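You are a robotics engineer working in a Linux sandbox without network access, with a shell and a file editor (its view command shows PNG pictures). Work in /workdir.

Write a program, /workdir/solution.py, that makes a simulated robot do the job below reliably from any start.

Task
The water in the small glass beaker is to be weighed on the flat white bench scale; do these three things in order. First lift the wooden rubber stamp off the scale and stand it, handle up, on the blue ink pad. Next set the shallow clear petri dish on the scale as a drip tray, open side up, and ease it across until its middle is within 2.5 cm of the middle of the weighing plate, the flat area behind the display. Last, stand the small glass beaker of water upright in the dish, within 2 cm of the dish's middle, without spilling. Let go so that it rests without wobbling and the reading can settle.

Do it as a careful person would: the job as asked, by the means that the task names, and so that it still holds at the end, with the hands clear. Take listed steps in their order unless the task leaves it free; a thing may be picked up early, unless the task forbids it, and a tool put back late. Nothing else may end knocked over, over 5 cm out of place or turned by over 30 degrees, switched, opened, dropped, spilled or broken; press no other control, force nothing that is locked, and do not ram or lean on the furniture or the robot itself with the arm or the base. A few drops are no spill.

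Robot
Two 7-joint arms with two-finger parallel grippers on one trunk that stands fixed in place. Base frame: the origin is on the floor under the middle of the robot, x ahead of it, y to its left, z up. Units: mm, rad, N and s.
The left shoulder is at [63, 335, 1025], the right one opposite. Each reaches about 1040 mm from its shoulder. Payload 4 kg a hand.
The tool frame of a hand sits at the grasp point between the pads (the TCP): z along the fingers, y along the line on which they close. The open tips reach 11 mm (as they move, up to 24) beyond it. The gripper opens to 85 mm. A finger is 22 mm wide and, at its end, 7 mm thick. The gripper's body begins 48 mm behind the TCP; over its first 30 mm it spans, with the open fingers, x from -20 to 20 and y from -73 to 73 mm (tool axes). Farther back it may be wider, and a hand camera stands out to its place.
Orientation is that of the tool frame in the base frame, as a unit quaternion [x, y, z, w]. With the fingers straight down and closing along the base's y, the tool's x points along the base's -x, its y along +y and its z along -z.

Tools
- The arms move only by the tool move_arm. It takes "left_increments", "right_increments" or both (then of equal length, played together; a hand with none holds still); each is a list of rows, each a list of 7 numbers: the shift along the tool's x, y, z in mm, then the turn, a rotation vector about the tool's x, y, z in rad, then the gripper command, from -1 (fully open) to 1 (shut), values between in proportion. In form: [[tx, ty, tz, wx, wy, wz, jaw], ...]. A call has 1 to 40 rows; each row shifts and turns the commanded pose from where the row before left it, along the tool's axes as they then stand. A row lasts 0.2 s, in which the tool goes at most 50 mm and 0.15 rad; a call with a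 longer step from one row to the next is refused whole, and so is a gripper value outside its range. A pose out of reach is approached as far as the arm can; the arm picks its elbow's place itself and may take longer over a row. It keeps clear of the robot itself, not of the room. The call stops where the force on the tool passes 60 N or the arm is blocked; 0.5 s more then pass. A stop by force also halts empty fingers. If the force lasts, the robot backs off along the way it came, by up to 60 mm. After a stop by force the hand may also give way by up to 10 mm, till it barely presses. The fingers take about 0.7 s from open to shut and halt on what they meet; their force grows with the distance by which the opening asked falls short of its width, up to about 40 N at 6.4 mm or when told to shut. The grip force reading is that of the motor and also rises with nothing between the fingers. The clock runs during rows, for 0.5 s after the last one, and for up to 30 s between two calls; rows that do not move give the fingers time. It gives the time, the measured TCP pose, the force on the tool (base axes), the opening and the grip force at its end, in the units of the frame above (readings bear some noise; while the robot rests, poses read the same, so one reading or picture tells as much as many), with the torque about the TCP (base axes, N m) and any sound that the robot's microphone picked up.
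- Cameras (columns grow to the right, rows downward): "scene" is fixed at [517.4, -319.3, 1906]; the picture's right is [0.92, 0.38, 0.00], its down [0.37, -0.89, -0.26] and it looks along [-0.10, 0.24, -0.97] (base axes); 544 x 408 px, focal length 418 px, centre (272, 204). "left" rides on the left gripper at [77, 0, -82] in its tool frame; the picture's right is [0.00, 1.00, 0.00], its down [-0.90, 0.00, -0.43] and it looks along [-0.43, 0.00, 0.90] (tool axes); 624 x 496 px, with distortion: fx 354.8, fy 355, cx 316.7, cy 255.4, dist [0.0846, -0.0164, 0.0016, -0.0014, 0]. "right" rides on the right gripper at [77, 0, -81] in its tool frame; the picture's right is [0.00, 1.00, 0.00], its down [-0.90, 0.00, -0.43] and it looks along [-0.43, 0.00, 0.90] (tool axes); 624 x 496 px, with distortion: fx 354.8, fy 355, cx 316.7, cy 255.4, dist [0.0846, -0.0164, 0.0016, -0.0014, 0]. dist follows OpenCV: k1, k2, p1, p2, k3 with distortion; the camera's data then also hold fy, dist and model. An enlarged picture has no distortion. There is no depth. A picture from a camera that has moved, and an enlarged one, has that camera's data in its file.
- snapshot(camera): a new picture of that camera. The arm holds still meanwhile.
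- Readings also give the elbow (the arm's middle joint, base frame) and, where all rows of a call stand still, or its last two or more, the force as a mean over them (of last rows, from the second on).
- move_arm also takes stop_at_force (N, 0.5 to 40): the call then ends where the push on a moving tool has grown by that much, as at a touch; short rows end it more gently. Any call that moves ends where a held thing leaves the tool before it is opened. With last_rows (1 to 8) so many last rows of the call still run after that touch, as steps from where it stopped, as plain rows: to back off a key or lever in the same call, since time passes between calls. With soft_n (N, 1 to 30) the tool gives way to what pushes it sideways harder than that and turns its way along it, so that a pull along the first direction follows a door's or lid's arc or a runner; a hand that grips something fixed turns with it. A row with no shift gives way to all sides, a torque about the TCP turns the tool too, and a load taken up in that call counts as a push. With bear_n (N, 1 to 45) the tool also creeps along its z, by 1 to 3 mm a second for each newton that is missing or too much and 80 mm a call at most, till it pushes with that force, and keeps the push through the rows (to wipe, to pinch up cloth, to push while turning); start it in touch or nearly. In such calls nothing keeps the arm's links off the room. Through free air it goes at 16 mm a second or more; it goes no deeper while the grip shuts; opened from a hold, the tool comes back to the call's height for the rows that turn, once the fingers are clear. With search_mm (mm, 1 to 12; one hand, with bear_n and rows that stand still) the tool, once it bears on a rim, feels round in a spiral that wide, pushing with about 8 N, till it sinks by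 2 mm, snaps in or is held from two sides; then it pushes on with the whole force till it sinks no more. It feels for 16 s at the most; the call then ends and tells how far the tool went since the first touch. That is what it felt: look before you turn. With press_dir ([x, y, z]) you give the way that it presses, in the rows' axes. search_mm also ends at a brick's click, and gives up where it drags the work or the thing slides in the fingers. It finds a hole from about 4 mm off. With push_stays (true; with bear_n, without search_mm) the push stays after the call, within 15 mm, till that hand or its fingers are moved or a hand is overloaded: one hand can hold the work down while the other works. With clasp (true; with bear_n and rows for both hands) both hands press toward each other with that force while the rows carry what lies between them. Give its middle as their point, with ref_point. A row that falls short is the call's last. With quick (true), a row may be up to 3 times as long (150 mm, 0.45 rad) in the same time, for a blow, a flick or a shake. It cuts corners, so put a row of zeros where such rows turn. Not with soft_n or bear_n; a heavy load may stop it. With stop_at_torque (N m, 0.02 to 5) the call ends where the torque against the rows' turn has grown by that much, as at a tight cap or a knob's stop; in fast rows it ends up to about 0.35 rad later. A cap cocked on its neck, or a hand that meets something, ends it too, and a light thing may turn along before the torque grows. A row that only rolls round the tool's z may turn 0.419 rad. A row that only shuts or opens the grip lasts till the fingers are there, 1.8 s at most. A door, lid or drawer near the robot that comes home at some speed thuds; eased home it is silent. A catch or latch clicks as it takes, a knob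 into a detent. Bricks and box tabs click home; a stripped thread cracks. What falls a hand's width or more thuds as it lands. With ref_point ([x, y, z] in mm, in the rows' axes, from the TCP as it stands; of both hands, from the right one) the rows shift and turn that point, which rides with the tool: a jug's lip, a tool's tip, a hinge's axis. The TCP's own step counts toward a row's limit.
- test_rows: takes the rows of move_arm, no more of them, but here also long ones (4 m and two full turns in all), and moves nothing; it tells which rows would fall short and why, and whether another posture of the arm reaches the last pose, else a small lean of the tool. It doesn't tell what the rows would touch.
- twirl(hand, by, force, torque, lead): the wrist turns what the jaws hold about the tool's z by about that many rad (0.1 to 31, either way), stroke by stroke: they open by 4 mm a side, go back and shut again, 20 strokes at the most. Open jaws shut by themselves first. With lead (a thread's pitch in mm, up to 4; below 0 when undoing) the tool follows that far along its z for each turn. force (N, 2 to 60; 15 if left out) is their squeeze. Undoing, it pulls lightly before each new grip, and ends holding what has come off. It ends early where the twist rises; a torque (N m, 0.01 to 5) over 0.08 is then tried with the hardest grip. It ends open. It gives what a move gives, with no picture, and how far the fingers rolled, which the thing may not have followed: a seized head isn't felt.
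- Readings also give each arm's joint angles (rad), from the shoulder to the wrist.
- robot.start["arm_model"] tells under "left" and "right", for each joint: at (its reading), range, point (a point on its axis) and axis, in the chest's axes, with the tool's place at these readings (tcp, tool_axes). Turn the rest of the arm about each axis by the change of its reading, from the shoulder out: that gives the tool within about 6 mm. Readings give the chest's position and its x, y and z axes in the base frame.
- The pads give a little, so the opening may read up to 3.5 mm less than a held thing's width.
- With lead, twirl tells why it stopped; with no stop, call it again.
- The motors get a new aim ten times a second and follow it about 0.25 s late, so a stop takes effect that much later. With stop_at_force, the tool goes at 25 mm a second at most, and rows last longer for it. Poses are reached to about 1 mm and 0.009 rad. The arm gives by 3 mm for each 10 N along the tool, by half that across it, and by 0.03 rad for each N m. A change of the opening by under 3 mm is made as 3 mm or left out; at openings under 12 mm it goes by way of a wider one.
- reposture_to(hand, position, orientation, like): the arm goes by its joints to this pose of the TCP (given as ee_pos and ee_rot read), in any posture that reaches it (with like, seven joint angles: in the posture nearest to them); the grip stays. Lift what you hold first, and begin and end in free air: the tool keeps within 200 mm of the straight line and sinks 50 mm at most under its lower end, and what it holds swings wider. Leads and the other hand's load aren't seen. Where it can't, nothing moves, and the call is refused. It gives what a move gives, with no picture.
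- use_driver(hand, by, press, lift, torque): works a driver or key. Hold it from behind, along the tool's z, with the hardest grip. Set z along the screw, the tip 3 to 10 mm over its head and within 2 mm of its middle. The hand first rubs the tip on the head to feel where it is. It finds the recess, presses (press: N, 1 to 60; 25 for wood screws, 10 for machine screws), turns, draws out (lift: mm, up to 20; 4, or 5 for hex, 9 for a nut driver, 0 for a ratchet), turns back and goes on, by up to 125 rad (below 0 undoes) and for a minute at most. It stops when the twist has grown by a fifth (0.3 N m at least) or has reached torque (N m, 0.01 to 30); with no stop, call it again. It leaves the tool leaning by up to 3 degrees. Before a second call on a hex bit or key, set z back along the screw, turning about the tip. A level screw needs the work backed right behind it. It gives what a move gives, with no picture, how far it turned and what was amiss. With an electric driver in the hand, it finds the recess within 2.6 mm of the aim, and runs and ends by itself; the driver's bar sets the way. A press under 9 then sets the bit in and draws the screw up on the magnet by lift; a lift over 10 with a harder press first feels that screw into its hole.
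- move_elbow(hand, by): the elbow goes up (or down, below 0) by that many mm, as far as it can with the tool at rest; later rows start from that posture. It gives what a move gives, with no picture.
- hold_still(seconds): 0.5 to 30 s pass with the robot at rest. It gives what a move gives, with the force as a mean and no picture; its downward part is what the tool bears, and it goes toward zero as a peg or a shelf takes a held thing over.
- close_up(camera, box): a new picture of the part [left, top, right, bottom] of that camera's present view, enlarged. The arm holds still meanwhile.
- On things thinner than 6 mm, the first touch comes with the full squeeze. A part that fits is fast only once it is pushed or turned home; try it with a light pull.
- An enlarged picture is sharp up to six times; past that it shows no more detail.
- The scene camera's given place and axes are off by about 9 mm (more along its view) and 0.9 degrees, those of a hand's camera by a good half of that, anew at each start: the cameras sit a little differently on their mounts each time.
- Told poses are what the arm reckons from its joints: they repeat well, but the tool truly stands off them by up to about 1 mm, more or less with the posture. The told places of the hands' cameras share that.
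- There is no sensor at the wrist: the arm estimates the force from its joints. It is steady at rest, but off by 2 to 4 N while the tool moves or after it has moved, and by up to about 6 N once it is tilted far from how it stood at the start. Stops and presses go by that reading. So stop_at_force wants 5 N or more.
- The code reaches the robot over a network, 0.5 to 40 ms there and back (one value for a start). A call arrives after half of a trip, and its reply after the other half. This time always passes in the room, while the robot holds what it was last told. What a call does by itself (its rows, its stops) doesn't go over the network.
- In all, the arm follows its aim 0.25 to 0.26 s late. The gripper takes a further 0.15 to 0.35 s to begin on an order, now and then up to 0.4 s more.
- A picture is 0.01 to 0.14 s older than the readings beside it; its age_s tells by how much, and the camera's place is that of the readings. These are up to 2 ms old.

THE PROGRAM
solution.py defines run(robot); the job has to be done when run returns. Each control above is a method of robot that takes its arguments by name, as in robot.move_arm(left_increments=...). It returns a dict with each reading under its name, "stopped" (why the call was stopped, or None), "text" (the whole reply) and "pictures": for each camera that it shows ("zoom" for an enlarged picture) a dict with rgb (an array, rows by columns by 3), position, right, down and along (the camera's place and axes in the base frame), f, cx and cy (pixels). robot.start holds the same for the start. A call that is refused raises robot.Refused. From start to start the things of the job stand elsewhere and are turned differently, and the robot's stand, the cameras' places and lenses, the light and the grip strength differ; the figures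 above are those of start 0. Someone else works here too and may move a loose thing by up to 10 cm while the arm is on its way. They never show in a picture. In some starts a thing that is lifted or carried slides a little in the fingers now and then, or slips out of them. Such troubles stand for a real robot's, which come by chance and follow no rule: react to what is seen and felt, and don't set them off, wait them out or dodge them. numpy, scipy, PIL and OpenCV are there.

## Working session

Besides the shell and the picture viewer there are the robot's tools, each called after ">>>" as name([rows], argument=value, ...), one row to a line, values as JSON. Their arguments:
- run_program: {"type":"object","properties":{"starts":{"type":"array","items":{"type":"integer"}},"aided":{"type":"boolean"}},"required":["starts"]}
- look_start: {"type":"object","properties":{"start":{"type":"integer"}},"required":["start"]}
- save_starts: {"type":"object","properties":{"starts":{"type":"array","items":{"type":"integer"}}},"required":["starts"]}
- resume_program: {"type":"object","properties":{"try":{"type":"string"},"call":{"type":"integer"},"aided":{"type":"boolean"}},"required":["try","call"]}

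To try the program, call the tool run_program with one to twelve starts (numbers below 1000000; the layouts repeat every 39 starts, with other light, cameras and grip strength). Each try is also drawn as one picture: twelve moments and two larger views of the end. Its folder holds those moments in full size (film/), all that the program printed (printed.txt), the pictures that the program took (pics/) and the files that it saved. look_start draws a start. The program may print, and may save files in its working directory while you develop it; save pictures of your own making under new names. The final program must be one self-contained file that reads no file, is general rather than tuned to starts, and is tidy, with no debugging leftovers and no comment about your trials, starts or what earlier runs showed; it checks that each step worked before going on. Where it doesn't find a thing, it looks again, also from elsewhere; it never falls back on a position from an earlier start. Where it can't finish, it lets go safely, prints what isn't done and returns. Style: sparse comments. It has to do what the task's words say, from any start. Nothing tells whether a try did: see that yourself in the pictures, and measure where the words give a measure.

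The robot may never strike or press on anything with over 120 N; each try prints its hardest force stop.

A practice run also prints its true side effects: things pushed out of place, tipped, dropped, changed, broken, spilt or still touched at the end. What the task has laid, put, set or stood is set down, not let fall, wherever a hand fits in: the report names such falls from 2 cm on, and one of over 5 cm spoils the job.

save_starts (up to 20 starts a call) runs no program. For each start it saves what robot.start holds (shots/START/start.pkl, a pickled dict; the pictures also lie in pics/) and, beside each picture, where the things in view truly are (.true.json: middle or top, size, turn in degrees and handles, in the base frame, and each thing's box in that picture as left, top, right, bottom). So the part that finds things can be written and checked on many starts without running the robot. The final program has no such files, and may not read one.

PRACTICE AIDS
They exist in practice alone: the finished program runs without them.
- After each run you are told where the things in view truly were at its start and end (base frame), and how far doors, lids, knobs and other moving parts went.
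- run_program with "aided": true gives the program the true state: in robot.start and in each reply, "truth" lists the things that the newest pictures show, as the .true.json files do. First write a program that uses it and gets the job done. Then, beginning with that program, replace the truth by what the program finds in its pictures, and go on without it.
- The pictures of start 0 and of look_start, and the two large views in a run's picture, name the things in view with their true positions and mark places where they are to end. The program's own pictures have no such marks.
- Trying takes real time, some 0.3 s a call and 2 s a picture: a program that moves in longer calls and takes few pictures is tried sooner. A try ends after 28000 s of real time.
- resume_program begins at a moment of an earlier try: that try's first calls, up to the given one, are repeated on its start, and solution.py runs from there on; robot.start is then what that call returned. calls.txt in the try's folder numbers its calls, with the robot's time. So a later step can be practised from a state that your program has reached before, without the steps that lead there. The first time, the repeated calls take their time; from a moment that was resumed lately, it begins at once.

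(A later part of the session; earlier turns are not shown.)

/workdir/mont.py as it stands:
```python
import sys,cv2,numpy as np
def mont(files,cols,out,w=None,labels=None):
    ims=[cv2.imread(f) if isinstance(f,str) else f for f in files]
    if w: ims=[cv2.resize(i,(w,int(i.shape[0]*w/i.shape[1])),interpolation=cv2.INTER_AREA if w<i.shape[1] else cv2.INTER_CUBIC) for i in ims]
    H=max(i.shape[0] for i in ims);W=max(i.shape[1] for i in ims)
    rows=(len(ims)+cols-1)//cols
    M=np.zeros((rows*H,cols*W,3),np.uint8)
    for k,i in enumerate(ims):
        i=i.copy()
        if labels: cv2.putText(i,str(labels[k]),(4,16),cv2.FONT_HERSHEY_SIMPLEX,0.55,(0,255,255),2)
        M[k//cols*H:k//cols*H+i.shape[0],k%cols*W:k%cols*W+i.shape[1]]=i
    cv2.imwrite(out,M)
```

View /workdir/v/a.png

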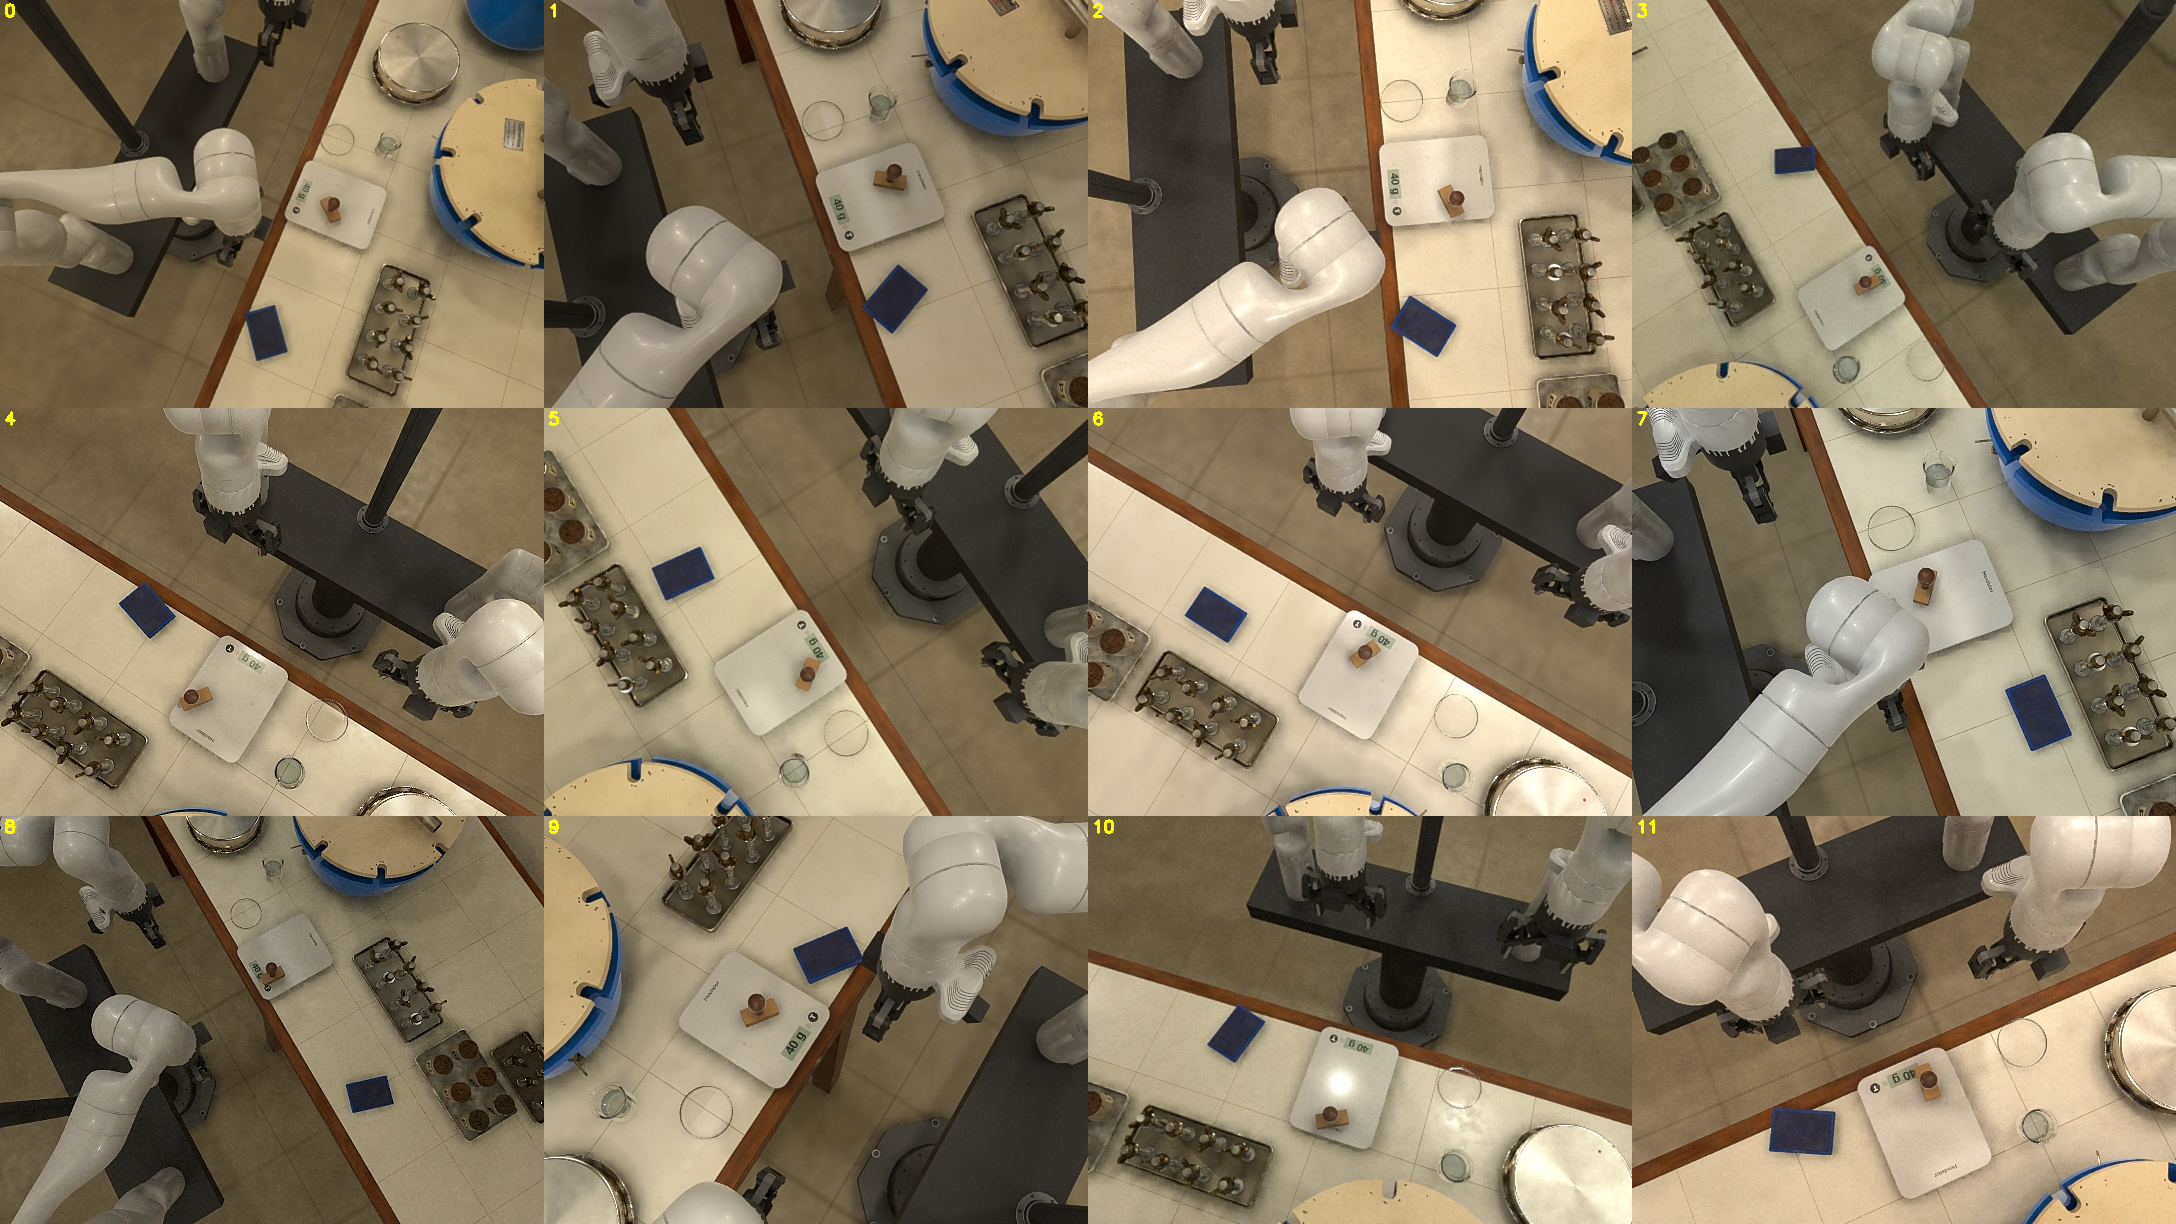

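View /workdir/v/b.png

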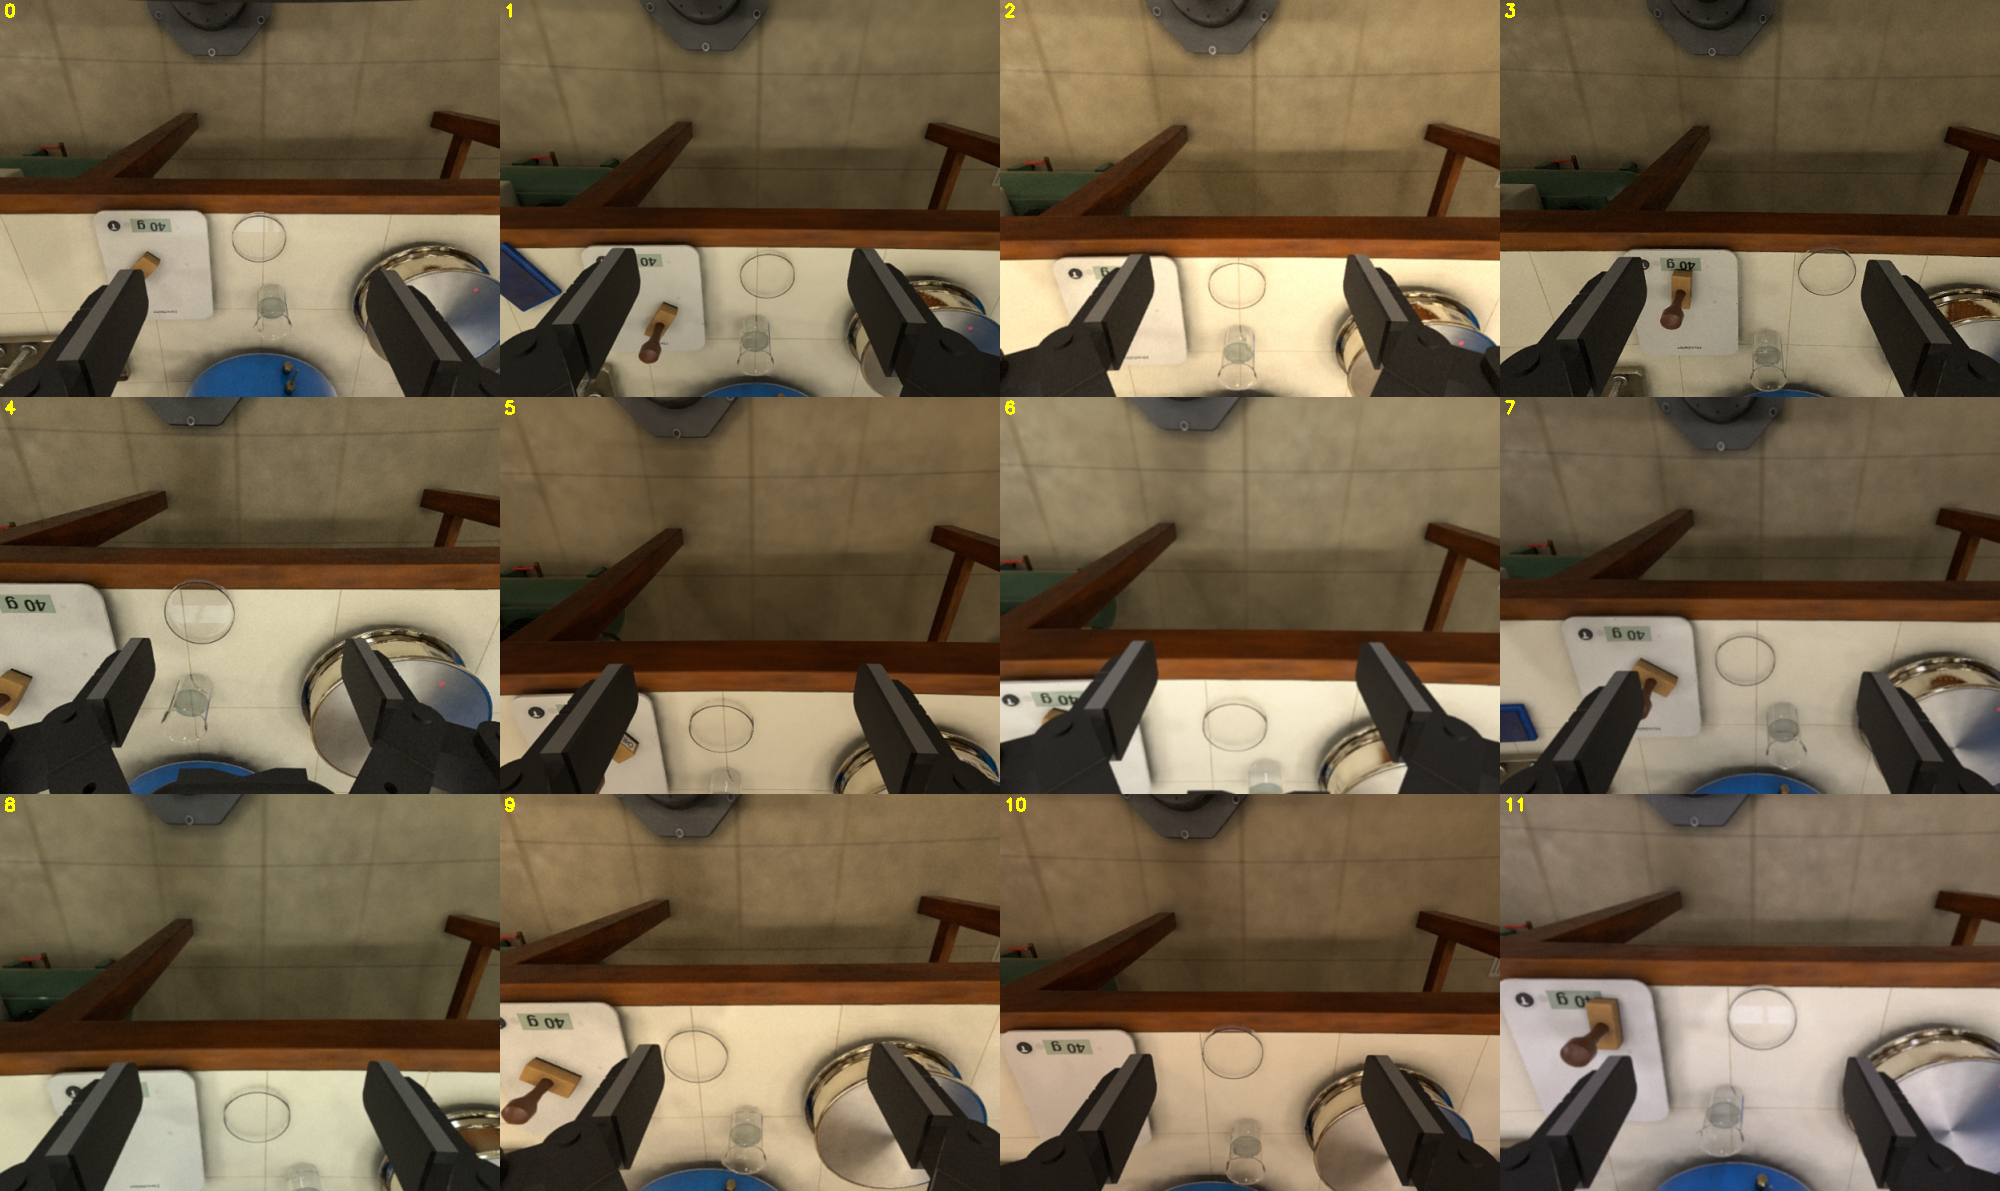

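```bash
cd /workdir; python3 - <<'E'
import pickle,numpy as np,json
from scipy.spatial.transform import Rotation as R
np.set_printoptions(precision=2,suppress=True,linewidth=150)
for s in range(0,39,2):
    d=pickle.load(open(f'shots/{s}/start.pkl','rb'))
    o=[]
    for h in ['left','right']:
        p=d['pictures'][h];Rt=R.from_quat(d[h+'_ee_rot']).as_matrix()
        o+=[Rt.T@(p['position']-np.array(d[h+'_ee_pos'])),Rt.T@p['along'],p['f'],p['rgb'].shape[:2]]
    print(s,*o,d['left_ee_rot'],d['right_ee_rot'])
for s in [8,11,27]:
    for t in json.load(open(f'shots/{s}/pics/000_scene.true.json'))['things']:
        if 'stamp' in t['name'] or 'tare' in t['name']: print(s,t)
E
cat > solution.py <<'E'
import numpy as np, pickle
from scipy.spatial.transform import Rotation as Rot

DOWN = Rot.from_quat([0,1,0,0])
class Arm:
    def __init__(s, robot, side, st):
        s.robot, s.side, s.st = robot, side, st
        s.jaw=-1
    @property
    def pos(s): return np.array(s.st['r'][s.side+'_ee_pos'],float)
    @property
    def rot(s): return Rot.from_quat(s.st['r'][s.side+'_ee_rot'])
    def go(s,p,R=None,step=40,**kw):
        p0,R0=s.pos,s.rot
        R=R0 if R is None else R
        dv=(R0.inv()*R).as_rotvec()
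        n=int(max(1,np.ceil(np.linalg.norm(p-p0)/step),np.ceil(np.linalg.norm(dv)/0.13)))
        rows=[]
        for i in range(n):
            Ri=R0*Rot.from_rotvec(dv*i/n)
            rows.append([*Ri.inv().apply((np.array(p)-p0)/n),*(dv/n),s.jaw])
        r=s.robot.move_arm(**{s.side+'_increments':[[float(v) for v in x] for x in rows]},**kw)
        s.st['r']=r
        print(s.side,np.round(p),r['stopped'],s.pos,list(r['pictures']),r['time'])
        return r
def run(robot):
    st={'r':robot.start}
    T={t['name']:t for t in robot.start['truth']}
    L,Rr=Arm(robot,'left',st),Arm(robot,'right',st)
    c=lambda n:np.array(T[n]['centre'])
    tilt=Rot.from_euler('y',0.44)*DOWN
    r=L.go(np.array([*(c('petri dish')[:2]+[60,0]),1200]),tilt)
    print(r['text'])
    r=robot.snapshot(camera='left'); print(r['text'])
    for n,z in [('petri dish',1030),('small beaker',1030)]:
        L.go(np.array([*c(n)[:2],z+40]),DOWN)
        robot.snapshot(camera='left')
        L.go(np.array([*c(n)[:2],z-20]),DOWN)
        robot.snapshot(camera='left')
        r=robot.close_up(camera='left',box=[200,150,430,350]);print(r['text'],{k:v for k,v in r['pictures']['zoom'].items() if k!='rgb'},r['pictures']['zoom']['rgb'].shape)
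    L.go(np.array([400,250,1150]),DOWN)
    Rr.go(np.array([*(c('rubber stamp')[:2]+[-120,0]),1060]),DOWN)
    robot.snapshot(camera='right')
    Rr.go(np.array([*(c('rubber stamp')[:2]),1050]),DOWN)
    robot.snapshot(camera='right')
    Rr.go(np.array([430,0,1100]),Rot.from_euler('y',-1.2)*DOWN)
    robot.snapshot(camera='right')
E
```

```text
0 [ 76.7  -0.1 -81.7] [-0.43  0.    0.9 ] 354.8 (496, 624) [ 76.   -0.3 -82. ] [-0.43  0.    0.9 ] 354.8 (496, 624) [0.0, 1.0, 0.0, 0.0] [0.0, 1.0, 0.0, 0.0]
2 [ 77.2  -0.2 -81.6] [-0.43 -0.    0.9 ] 354.8 (496, 624) [ 77.9  -0.2 -82.2] [-0.43 -0.    0.9 ] 354.8 (496, 624) [0.0, 1.0, 0.0, 0.0] [0.0, 1.0, 0.0, 0.0]
4 [ 74.64   0.5  -78.05] [-0.43  0.    0.9 ] 354.8 (496, 624) [ 75.9    1.16 -82.2 ] [-0.43 -0.    0.9 ] 354.8 (496, 624) [0.0, 1.0, 0.0, 0.001] [0.0, 1.0, 0.001, 0.0]
6 [ 76.7    0.36 -81.5 ] [-0.43 -0.    0.9 ] 354.8 (496, 624) [ 76.73   1.45 -82.05] [-0.43 -0.    0.9 ] 354.8 (496, 624) [0.0, 1.0, 0.001, 0.0] [-0.001, 1.0, 0.0, 0.001]
8 [ 76.6    0.71 -81.5 ] [-0.43 -0.    0.9 ] 354.8 (496, 624) [ 76.6    1.15 -82.2 ] [-0.43  0.    0.9 ] 354.8 (496, 624) [-0.002, 1.0, 0.0, 0.0] [0.001, 1.0, 0.0, 0.0]
10 [ 77.    0.7 -81.4] [-0.43 -0.    0.9 ] 354.8 (496, 624) [ 77.4    1.21 -82.5 ] [-0.43 -0.    0.9 ] 354.8 (496, 624) [0.0, 1.0, 0.0, 0.0] [0.001, 1.0, 0.001, 0.0]
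12 [ 77.4  -0.6 -81.7] [-0.43  0.    0.9 ] 354.8 (496, 624) [ 78.14  -1.1  -82.26] [-0.43  0.    0.9 ] 354.8 (496, 624) [0.0, 1.0, 0.0, 0.0] [0.0, 1.0, 0.0, 0.001]
14 [ 76.4   0.1 -81.5] [-0.43  0.    0.9 ] 354.8 (496, 624) [ 75.36   0.3  -82.05] [-0.43  0.    0.9 ] 354.8 (496, 624) [0.0, 1.0, 0.0, 0.0] [0.0, 1.0, 0.0, -0.001]
16 [ 77.     0.24 -81.5 ] [-0.43  0.    0.9 ] 354.8 (496, 624) [ 76.8   1.2 -82.3] [-0.43  0.    0.9 ] 354.8 (496, 624) [0.0, 1.0, -0.001, 0.0] [0.0, 1.0, 0.0, 0.0]
18 [ 75.96   0.15 -81.45] [-0.43  0.    0.9 ] 354.8 (496, 624) [ 76.3    0.35 -82.1 ] [-0.43  0.    0.9 ] 354.8 (496, 624) [0.001, 1.0, 0.0, -0.001] [0.001, 1.0, 0.0, 0.0]
20 [ 76.4   -0.43 -81.5 ] [-0.43 -0.    0.9 ] 354.8 (496, 624) [ 76.3   -1.15 -82.2 ] [-0.43 -0.    0.9 ] 354.8 (496, 624) [0.0, 1.0, -0.002, 0.0] [0.001, 1.0, 0.0, 0.0]
22 [ 76.44   0.28 -81.35] [-0.43 -0.    0.9 ] 354.8 (496, 624) [ 75.8    0.75 -82.2 ] [-0.43 -0.    0.9 ] 354.8 (496, 624) [0.001, 1.0, -0.001, 0.001] [0.001, 1.0, 0.0, 0.0]
24 [ 76.74  -0.75 -81.25] [-0.43  0.    0.9 ] 354.8 (496, 624) [ 77.2  -1.4 -82.4] [-0.43  0.    0.9 ] 354.8 (496, 624) [-0.001, 1.0, 0.0, 0.001] [0.0, 1.0, 0.0, 0.0]
26 [ 77.3   -0.11 -81.5 ] [-0.43  0.    0.9 ] 354.8 (496, 624) [ 78.2    0.26 -82.3 ] [-0.43 -0.    0.9 ] 354.8 (496, 624) [-0.001, 1.0, -0.001, 0.0] [0.0, 1.0, 0.001, 0.0]
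28 [ 77.24  -0.3  -81.35] [-0.43  0.    0.9 ] 354.8 (496, 624) [ 77.7  -0.4 -82.1] [-0.43 -0.    0.9 ] 354.8 (496, 624) [0.0, 1.0, 0.0, 0.001] [0.0, 1.0, 0.0, 0.0]
30 [ 76.94  -0.6  -81.35] [-0.43 -0.    0.9 ] 354.8 (496, 624) [ 77.3  -1.4 -82.2] [-0.43 -0.    0.9 ] 354.8 (496, 624) [0.0, 1.0, 0.0, 0.001] [0.0, 1.0, 0.0, 0.0]
32 [ 76.66  -0.45 -81.85] [-0.43  0.    0.9 ] 354.8 (496, 624) [ 76.3  -1.  -81.9] [-0.43 -0.    0.9 ] 354.8 (496, 624) [0.001, 1.0, 0.0, -0.001] [0.0, 1.0, 0.0, 0.0]
34 [ 77.2   -0.25 -81.3 ] [-0.43  0.    0.9 ] 354.8 (496, 624) [ 77.5   -0.79 -82.  ] [-0.43  0.    0.9 ] 354.8 (496, 624) [-0.001, 1.0, 0.0, 0.0] [0.001, 1.0, 0.001, 0.0]
36 [ 77.3  -0.4 -81.2] [-0.43  0.    0.9 ] 354.8 (496, 624) [ 77.6   -0.71 -82.  ] [-0.43  0.    0.9 ] 354.8 (496, 624) [0.0, 1.0, 0.0, 0.0] [0.002, 1.0, 0.0, 0.0]
38 [ 76.67   0.42 -81.41] [-0.43 -0.    0.9 ] 354.8 (496, 624) [ 75.8   0.9 -82.4] [-0.43  0.    0.9 ] 354.8 (496, 624) [-0.001, 1.0, 0.001, 0.002] [0.0, 1.0, 0.0, 0.0]
8 {'name': 'rubber stamp', 'centre': [611.0, 18.0, 968.0], 'size': [62.0, 30.0, 77.0], 'yaw': 178.0, 'tilt': 6, 'foot_top_z': [928.0, 1007.0], 'box': [260, 146, 285, 170]}
8 {'name': 'bench scale tare button', 'centre': [584.0, -5.0, 929.0], 'handles': [[584.0, -5.0, 931.0]], 'moves': 'slides', 'axis': [0.0, 0.0, -1.0], 'now': -0.0, 'shut_open': [0.0, 2.0], 'box': [264, 169, 271, 176]}
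11 {'name': 'rubber stamp', 'centre': [511.0, 32.0, 966.0], 'size': [62.0, 30.0, 77.0], 'yaw': -4.0, 'tilt': 0, 'foot_top_z': [928.0, 1005.0], 'box': [282, 246, 309, 286]}
11 {'name': 'bench scale tare button', 'centre': [484.0, -55.0, 929.0], 'handles': [[484.0, -55.0, 931.0]], 'moves': 'slides', 'axis': [0.0, 0.0, -1.0], 'now': -0.0, 'shut_open': [0.0, 2.0], 'box': [238, 267, 248, 277]}
27 {'name': 'rubber stamp', 'centre': [524.0, 34.0, 966.0], 'size': [62.0, 30.0, 77.0], 'yaw': -96.0, 'tilt': 0, 'foot_top_z': [928.0, 1005.0], 'box': [184, 185, 219, 209]}
27 {'name': 'bench scale tare button', 'centre': [484.0, -5.0, 929.0], 'handles': [[484.0, -5.0, 931.0]], 'moves': 'slides', 'axis': [0.0, 0.0, -1.0], 'now': -0.0, 'shut_open': [0.0, 2.0], 'box': [224, 206, 233, 215]}
```

>>> run_program(starts=[0], aided=true)

```text
start 0: the program ran to its end; ended at 16 s after 19 calls; force stops 0; side effects: none; picture: runs/003_start0/film.png
truly, at the start (base frame, mm): rubber stamp middle [561.0, -24.0, 966.0], turned 137.0 degrees; ink pad middle [527.0, -350.0, 916.0], turned -52.0 degrees; petri dish middle [513.0, 166.0, 917.0], turned 57.0 degrees; bench scale pan top [588.0, 0.0, 928.0], turned -90.0 degrees; small beaker middle [636.0, 189.0, 947.0], turned 8.0 degrees; bench scale tare button middle [484.0, -55.0, 929.0], slid to -0.0 (shut 0.0, open 2.0); bench scale middle [570.0, 0.0, 919.0], turned -90.0 degrees; long wing bolt middle [755.0, -197.0, 965.0], turned 4.0 degrees; long wing bolt middle [755.0, -137.0, 965.0], turned -70.0 degrees; long wing bolt middle [756.0, -264.0, 965.0], turned 78.0 degrees; long wing bolt middle [756.0, -320.0, 965.0], turned 152.0 degrees; long wing bolt middle [815.0, -201.0, 965.0], turned 41.0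 degrees; long bolt tray middle [785.0, -230.0, 918.0], turned -90.0 degrees; long wing bolt middle [815.0, -134.0, 965.0], turned -33.0 degrees; long wing bolt middle [814.0, -261.0, 965.0], turned 115.0 degrees
truly, at the end (base frame, mm): rubber stamp middle [561.0, -24.0, 966.0], turned 137.0 degrees; ink pad middle [527.0, -350.0, 916.0], turned -52.0 degrees; petri dish middle [513.0, 166.0, 917.0], turned 57.0 degrees; bench scale pan top [588.0, 0.0, 928.0], turned -90.0 degrees; small beaker middle [636.0, 189.0, 947.0], turned 8.0 degrees; bench scale tare button middle [484.0, -55.0, 929.0], slid to -0.0 (shut 0.0, open 2.0); bench scale middle [570.0, 0.0, 919.0], turned -90.0 degrees; sieve lid middle [630.0, 444.0, 972.0], turned -90.0 degrees; test sieve middle [630.0, 444.0, 944.0], turned -122.0 degrees; long wing bolt middle [755.0, -137.0, 965.0], turned -70.0 degrees; sieve pan middle [630.0, 444.0, 920.0], turned -90.0 degrees; long wing bolt middle [755.0, -197.0, 965.0], turned 4.0 degrees; long wing bolt middle [815.0, -134.0, 965.0], turned -33.0 degrees; long wing bolt middle [756.0, -264.0, 965.0], turned 78.0 degrees
truly, parts that move: bench scale tare button slides from 0 (shut) to 2 (open) mm: -0 at the start, -0 to -0 on the way, -0 at the end
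left [ 573.  166. 1200.] None [ 417.9  162.2 1226.2] [] 1.2
time: 1.2
left_ee_pos: [417.9, 162.2, 1226.2]
left_ee_rot: [0.001, 0.998, -0.003, -0.067]
left_wrist_force: [-1.4, -1.8, -1.7]
left_wrist_torque: [0.33, -0.21, 0.24]
left_finger_gap: 85.1
left_grip_force: 0.0
left_joint angles: [0.34, 0.339, -0.091, 0.874, -0.035, 2.051, 2.702]
left_elbow: [192.9, 289.0, 1422.1]
left hand out of reach, approached as far as the arm can: row 3 (row 3: joint 6 at its end (1 is at the shoulder); short by 40.0 mm and 0.087 rad)
right_ee_pos: [416.5, -195.1, 1162.1]
right_ee_rot: [0.0, 1.0, 0.0, 0.001]
right_wrist_force: [-0.1, -1.1, 0.1]
right_wrist_torque: [0.15, 0.15, 0.27]
right_finger_gap: 85.1
right_grip_force: 0.0
right_joint angles: [-0.232, 0.237, -0.798, 1.286, 0.171, 1.684, 2.609]
right_elbow: [151.0, -359.0, 1435.0]
left joints allow a turn about the tool's z of: [0.349, -5.76]
chest position: [-0.1, 0.0, 1025.0]
chest axes: [[1.0, 0.0, 0.0], [0.0, 1.0, 0.0], [0.0, 0.0, 1.0]]
taken
left [ 513.  166. 1070.] None [ 513.6  165.4 1070. ] [] 2.8
left [ 513.  166. 1010.] None [ 512.3  166.4 1010.4] [] 3.8
2.50 times; it has an f, cx and cy of its own {'position': array([ 435.9,  166.5, 1092. ]), 'right': array([-0.0011,  1.    , -0.0026]), 'down': array([0.9026, 0.0021, 0.4306]), 'along': array([ 0.4306, -0.0018, -0.9026]), 'f': 887.1, 'cx': 315.6, 'cy': 261.8, 'age_s': 0.024} (497, 624, 3)
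left [ 636.  189. 1070.] None [ 636.2  189.  1070.2] [] 5.2
left [ 636.  189. 1010.] None [ 636.   189.6 1010.3] [] 6.3
2.50 times; it has an f, cx and cy of its own {'position': array([ 559. ,  189.2, 1091.1]), 'right': array([-3.1e-03,  1.0e+00,  1.0e-04]), 'down': array([0.9004, 0.0027, 0.4351]), 'along': array([ 0.4351,  0.0014, -0.9004]), 'f': 887.1, 'cx': 315.6, 'cy': 261.8, 'age_s': 0.037} (497, 624, 3)
left [ 400  250 1150] None [ 400.1  249.3 1150.8] [] 8.6
right [ 441.  -24. 1060.] None [ 441.1  -24.9 1060.7] [] 11.1
right [ 561.  -24. 1050.] None [ 560.6  -23.8 1049.8] [] 12.5
right [ 430    0 1100] None [ 430.5    1.2 1099.4] [] 15.8
```

```bash
cd /workdir; ls runs/003_start0 runs/003_start0/pics | grep -v json; cat runs/003_start0/calls.txt | cut -c1-150 | head -8; python3 -c "
from mont import *
import glob
f=sorted(glob.glob('runs/003_start0/pics/*.png'))[3:]
mont(f,3,'v/a.png',labels=[x.split('/')[-1] for x in f])
"
```

```text
runs/003_start0:
calls.txt
film
film.png
pics
printed.txt
solution.py

runs/003_start0/pics:
000_left.png
000_right.png
000_scene.png
002_left.png
004_left.png
006_left.png
007_zoom.png
010_left.png
012_left.png
013_zoom.png
017_right.png
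019_right.png
021_right.png
1 1.2 s move_arm
2 1.2 s snapshot
3 2.8 s move_arm
4 2.8 s snapshot
5 3.8 s move_arm
6 3.8 s snapshot
7 3.8 s close_up
8 5.2 s move_arm
```

View /workdir/v/a.png

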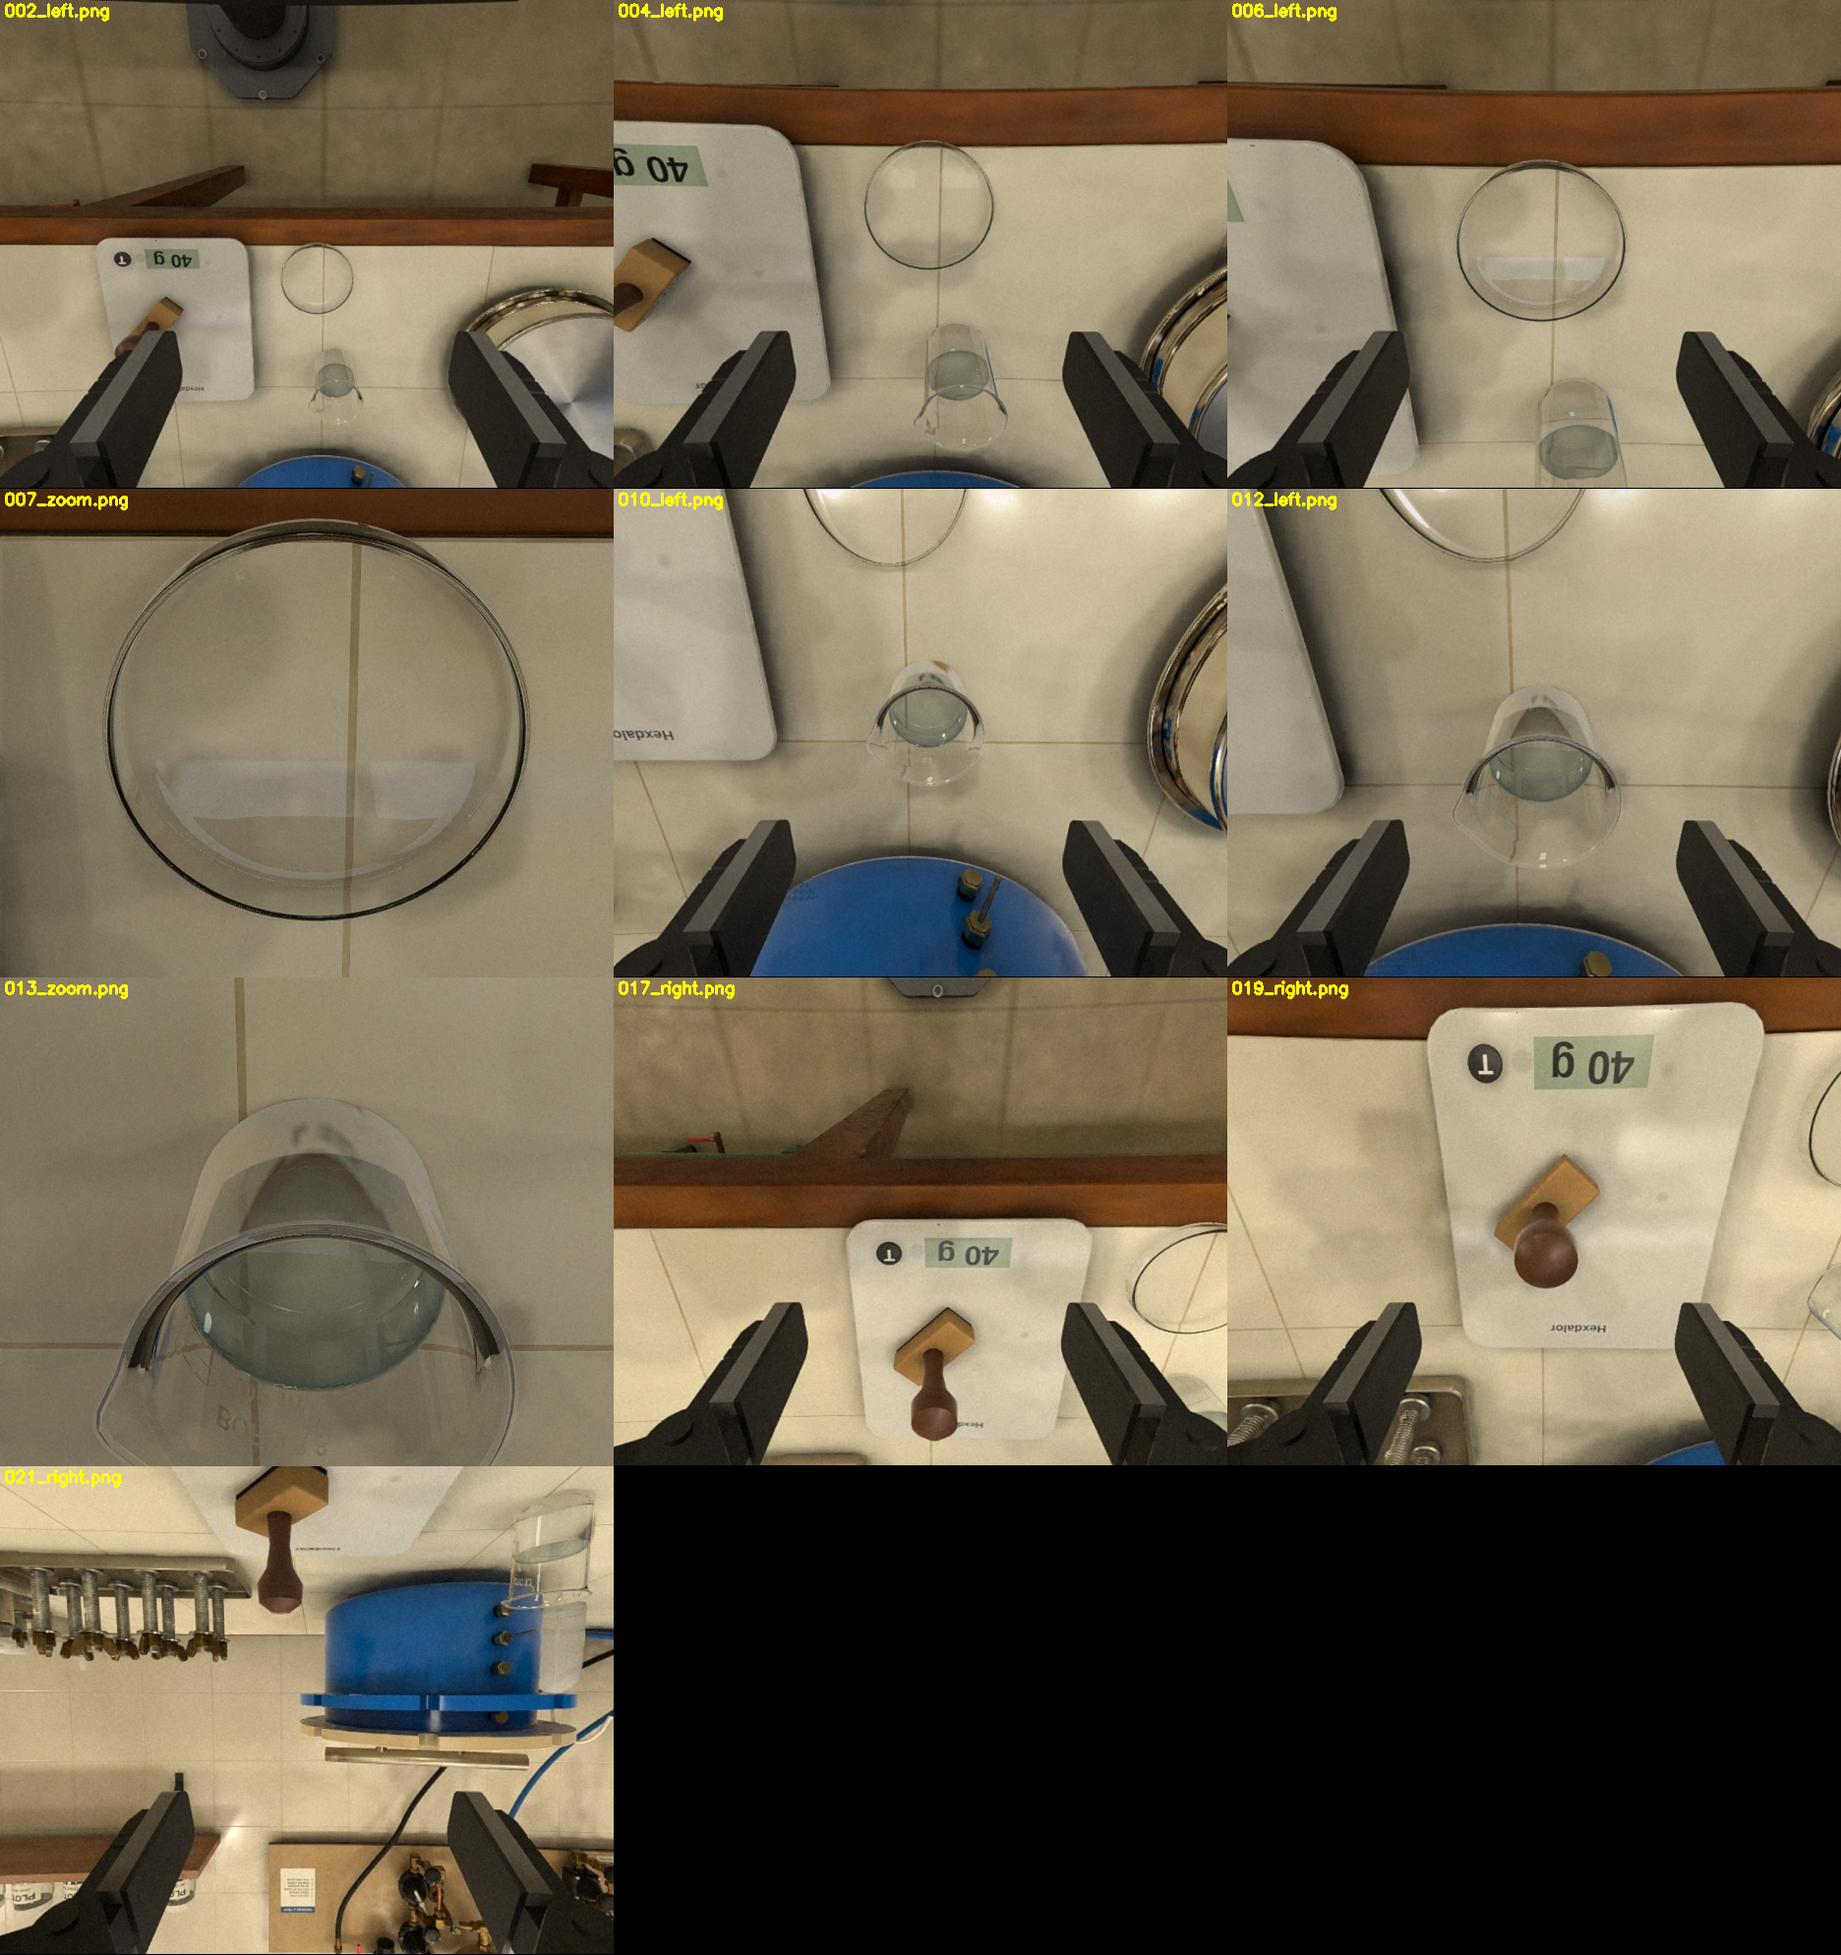

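```bash
cd /workdir; cat > solution.py <<'E'
import numpy as np, pickle, cv2
from scipy.spatial.transform import Rotation as Rot

DOWN = Rot.from_quat([0,1,0,0])
def down(yaw): return Rot.from_euler('z',yaw)*DOWN
def wrap(a,p=np.pi): return (a+p/2)%p-p/2
LOG=[]
T={}
class Arm:
    def __init__(s, robot, side, st):
        s.robot, s.side, s.st = robot, side, st
        s.jaw=-1
    @property
    def pos(s): return np.array(s.st['r'][s.side+'_ee_pos'],float)
    @property
    def rot(s): return Rot.from_quat(s.st['r'][s.side+'_ee_rot'])
    def send(s,rows,tag='',**kw):
        r=s.robot.move_arm(**{s.side+'_increments':[[float(v) for v in x] for x in rows]},**kw)
        s.st['r']=r
        extra=[l for l in r['text'].split('\n') if not l.startswith(('left_','right_','time','chest','left joints','right joints'))]
        print(f"{r['time']:.1f}",s.side[0],tag,s.pos,'F',r[s.side+'_wrist_force'],'gap',r[s.side+'_finger_gap'],r[s.side+'_grip_force'],r['stopped'] or '',*extra)
        return r
    def go(s,p,R=None,step=40,tag='',**kw):
        p0,R0=s.pos,s.rot
        R=R0 if R is None else R
        dv=(R0.inv()*R).as_rotvec()
        n=int(min(40,max(1,np.ceil(np.linalg.norm(p-p0)/step),np.ceil(np.linalg.norm(dv)/0.13))))
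        rows=[]
        for i in range(n):
            Ri=R0*Rot.from_rotvec(dv*i/n)
            rows.append([*Ri.inv().apply((np.array(p)-p0)/n),*(dv/n),s.jaw])
        return s.send(rows,tag,**kw)
    def grip(s,gap,n=1):
        s.jaw=float(np.clip(1-2*gap/85,-1,1))
        return s.send([[0]*6+[s.jaw]]*n,f'grip{gap}')
    def look(s,tag,cam=None):
        cam=cam or s.side
        r=s.robot.snapshot(camera=cam)
        for t in r['truth']:
            if t['name'] in NAMES:
                o=T.get(t['name'])
                if o is None or np.linalg.norm(np.subtract(o['centre'],t['centre']))>1.5 or o['tilt']!=t['tilt']:
                    print('      >',tag,t['name'],t['centre'],t['yaw'],t['tilt'])
                T[t['name']]=t
        p=dict(r['pictures'][cam]); p['rgb']=cv2.imencode('.png',p['rgb'])[1]
        LOG.append(dict(tag=tag,cam=cam,pic=p,pos=s.pos,quat=s.rot.as_quat(),gap=s.st['r'][s.side+'_finger_gap'],truth={k:v for k,v in T.items()}))
NAMES=['rubber stamp','ink pad','petri dish','small beaker','bench scale']
def P(xy,z): return np.array([xy[0],xy[1],z],float)
def run(robot):
    try: job(robot)
    finally: pickle.dump(LOG,open('log.pkl','wb'))
def job(robot):
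    st={'r':robot.start}
    T.update({t['name']:t for t in robot.start['truth'] if t['name'] in NAMES})
    L,R=Arm(robot,'left',st),Arm(robot,'right',st)
    c=lambda n:np.array(T[n]['centre'])
    yaw=lambda n:np.radians(T[n]['yaw'])
    L.go(P([330,330],1180),DOWN)
    R.go(P(c('ink pad')[:2]+[10,0],1130),DOWN);R.look('pad_far')
    R.go(P(c('bench scale')[:2]+[10,0],1130),DOWN);R.look('scale_far')
    turn=wrap(yaw('ink pad')-yaw('rubber stamp'))
    for _ in range(3):
        s=c('rubber stamp')
        R.go(P(s,1045),down(-turn/2),tag='hover');R.look('stamp_hover')
        if np.linalg.norm(c('rubber stamp')-s)<3:break
    R.go(P(s,985),step=8,tag='down');R.look('stamp_at')
    R.grip(0,2);R.look('stamp_grip')
    R.go(P(s,1000),step=5,tag='lift');R.look('stamp_lift')
    off=c('rubber stamp')-R.pos
    for _ in range(3):
        p=c('ink pad')
        R.go(P(p,1000),down(turn/2),step=20,tag='carry');R.look('stamp_carry')
        if np.linalg.norm(c('ink pad')-p)<3:break
    R.go(P(p,970),step=1.5,stop_at_force=6,tag='set');R.look('stamp_set')
    R.grip(60,2)
    R.go(P(p,1080),step=20);R.look('stamp_done')
    R.go(P([380,-330],1150),DOWN)
    L.go(P(c('petri dish')[:2]+[50,0],1160),DOWN);L.look('glass_far')
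    L.go(P(c('bench scale')[:2]+[10,0],1130),DOWN);L.look('scale_far2')
    L.grip(30)
    for _ in range(3):
        d=c('petri dish');b=c('small beaker')
        side=1 if np.linalg.norm(d[:2]+[0,70]-b[:2])>75 else -1
        off=np.array([0,43*side,0])
        L.go(P(d+off,1010),DOWN,tag='hover');L.look('dish_hover')
        if np.linalg.norm(c('petri dish')-d)<3:break
    L.go(P(d+off,950),step=20);L.look('dish_near')
    L.go(P(d+off,920),step=1.5,stop_at_force=6,tag='touch');
    L.go(L.pos+[0,0,5],tag='back');L.look('dish_at')
    z=L.pos[2]
    L.grip(0,2);L.look('dish_grip')
    L.go(P(d+off,z+32),step=5,tag='lift');L.look('dish_lift')
    pan=c('bench scale')+[18,0,0]
    L.go(P(pan+off+[0,30,0],z+32),step=15,tag='carry');L.look('dish_carry')
    L.go(P(L.pos,z+8),step=1.5,stop_at_force=6,tag='set');L.look('dish_set')
    L.go(L.pos+[0,0,2],tag='back')
    L.grip(12,2);L.look('dish_rel')
    L.go(P(pan+off+[0,-5,0],L.pos[2]),step=3,tag='ease');L.look('dish_eased')
    L.go(L.pos+[0,4,0])
    L.go(P(L.pos,1040),step=15);L.grip(85)
    L.go(P(pan,1040));L.look('dish_done')
    for _ in range(3):
        b=c('small beaker')
        L.go(P(b,1030),DOWN,tag='hover');L.look('beaker_hover')
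        if np.linalg.norm(c('small beaker')-b)<3:break
    L.go(P(b,955),step=8,tag='down');L.look('beaker_at')
    L.grip(0,2);L.look('beaker_grip')
    L.go(P(b,1000),step=5,tag='lift');L.look('beaker_lift')
    d=c('petri dish')
    L.go((P(d,1000)+L.pos)/2,step=10,tag='carry');L.look('beaker_mid')
    L.go(P(d,1000),step=10,tag='carry');L.look('beaker_carry')
    L.go(P(d,965),step=1.5,stop_at_force=6,tag='set');L.look('beaker_set')
    L.go(L.pos+[0,0,2],tag='back')
    L.grip(75,2)
    L.go(P(d,1060),step=15);L.look('done')
    L.go(P([400,250],1150));L.look('end','scene')
E
```

```text
(no output)
```

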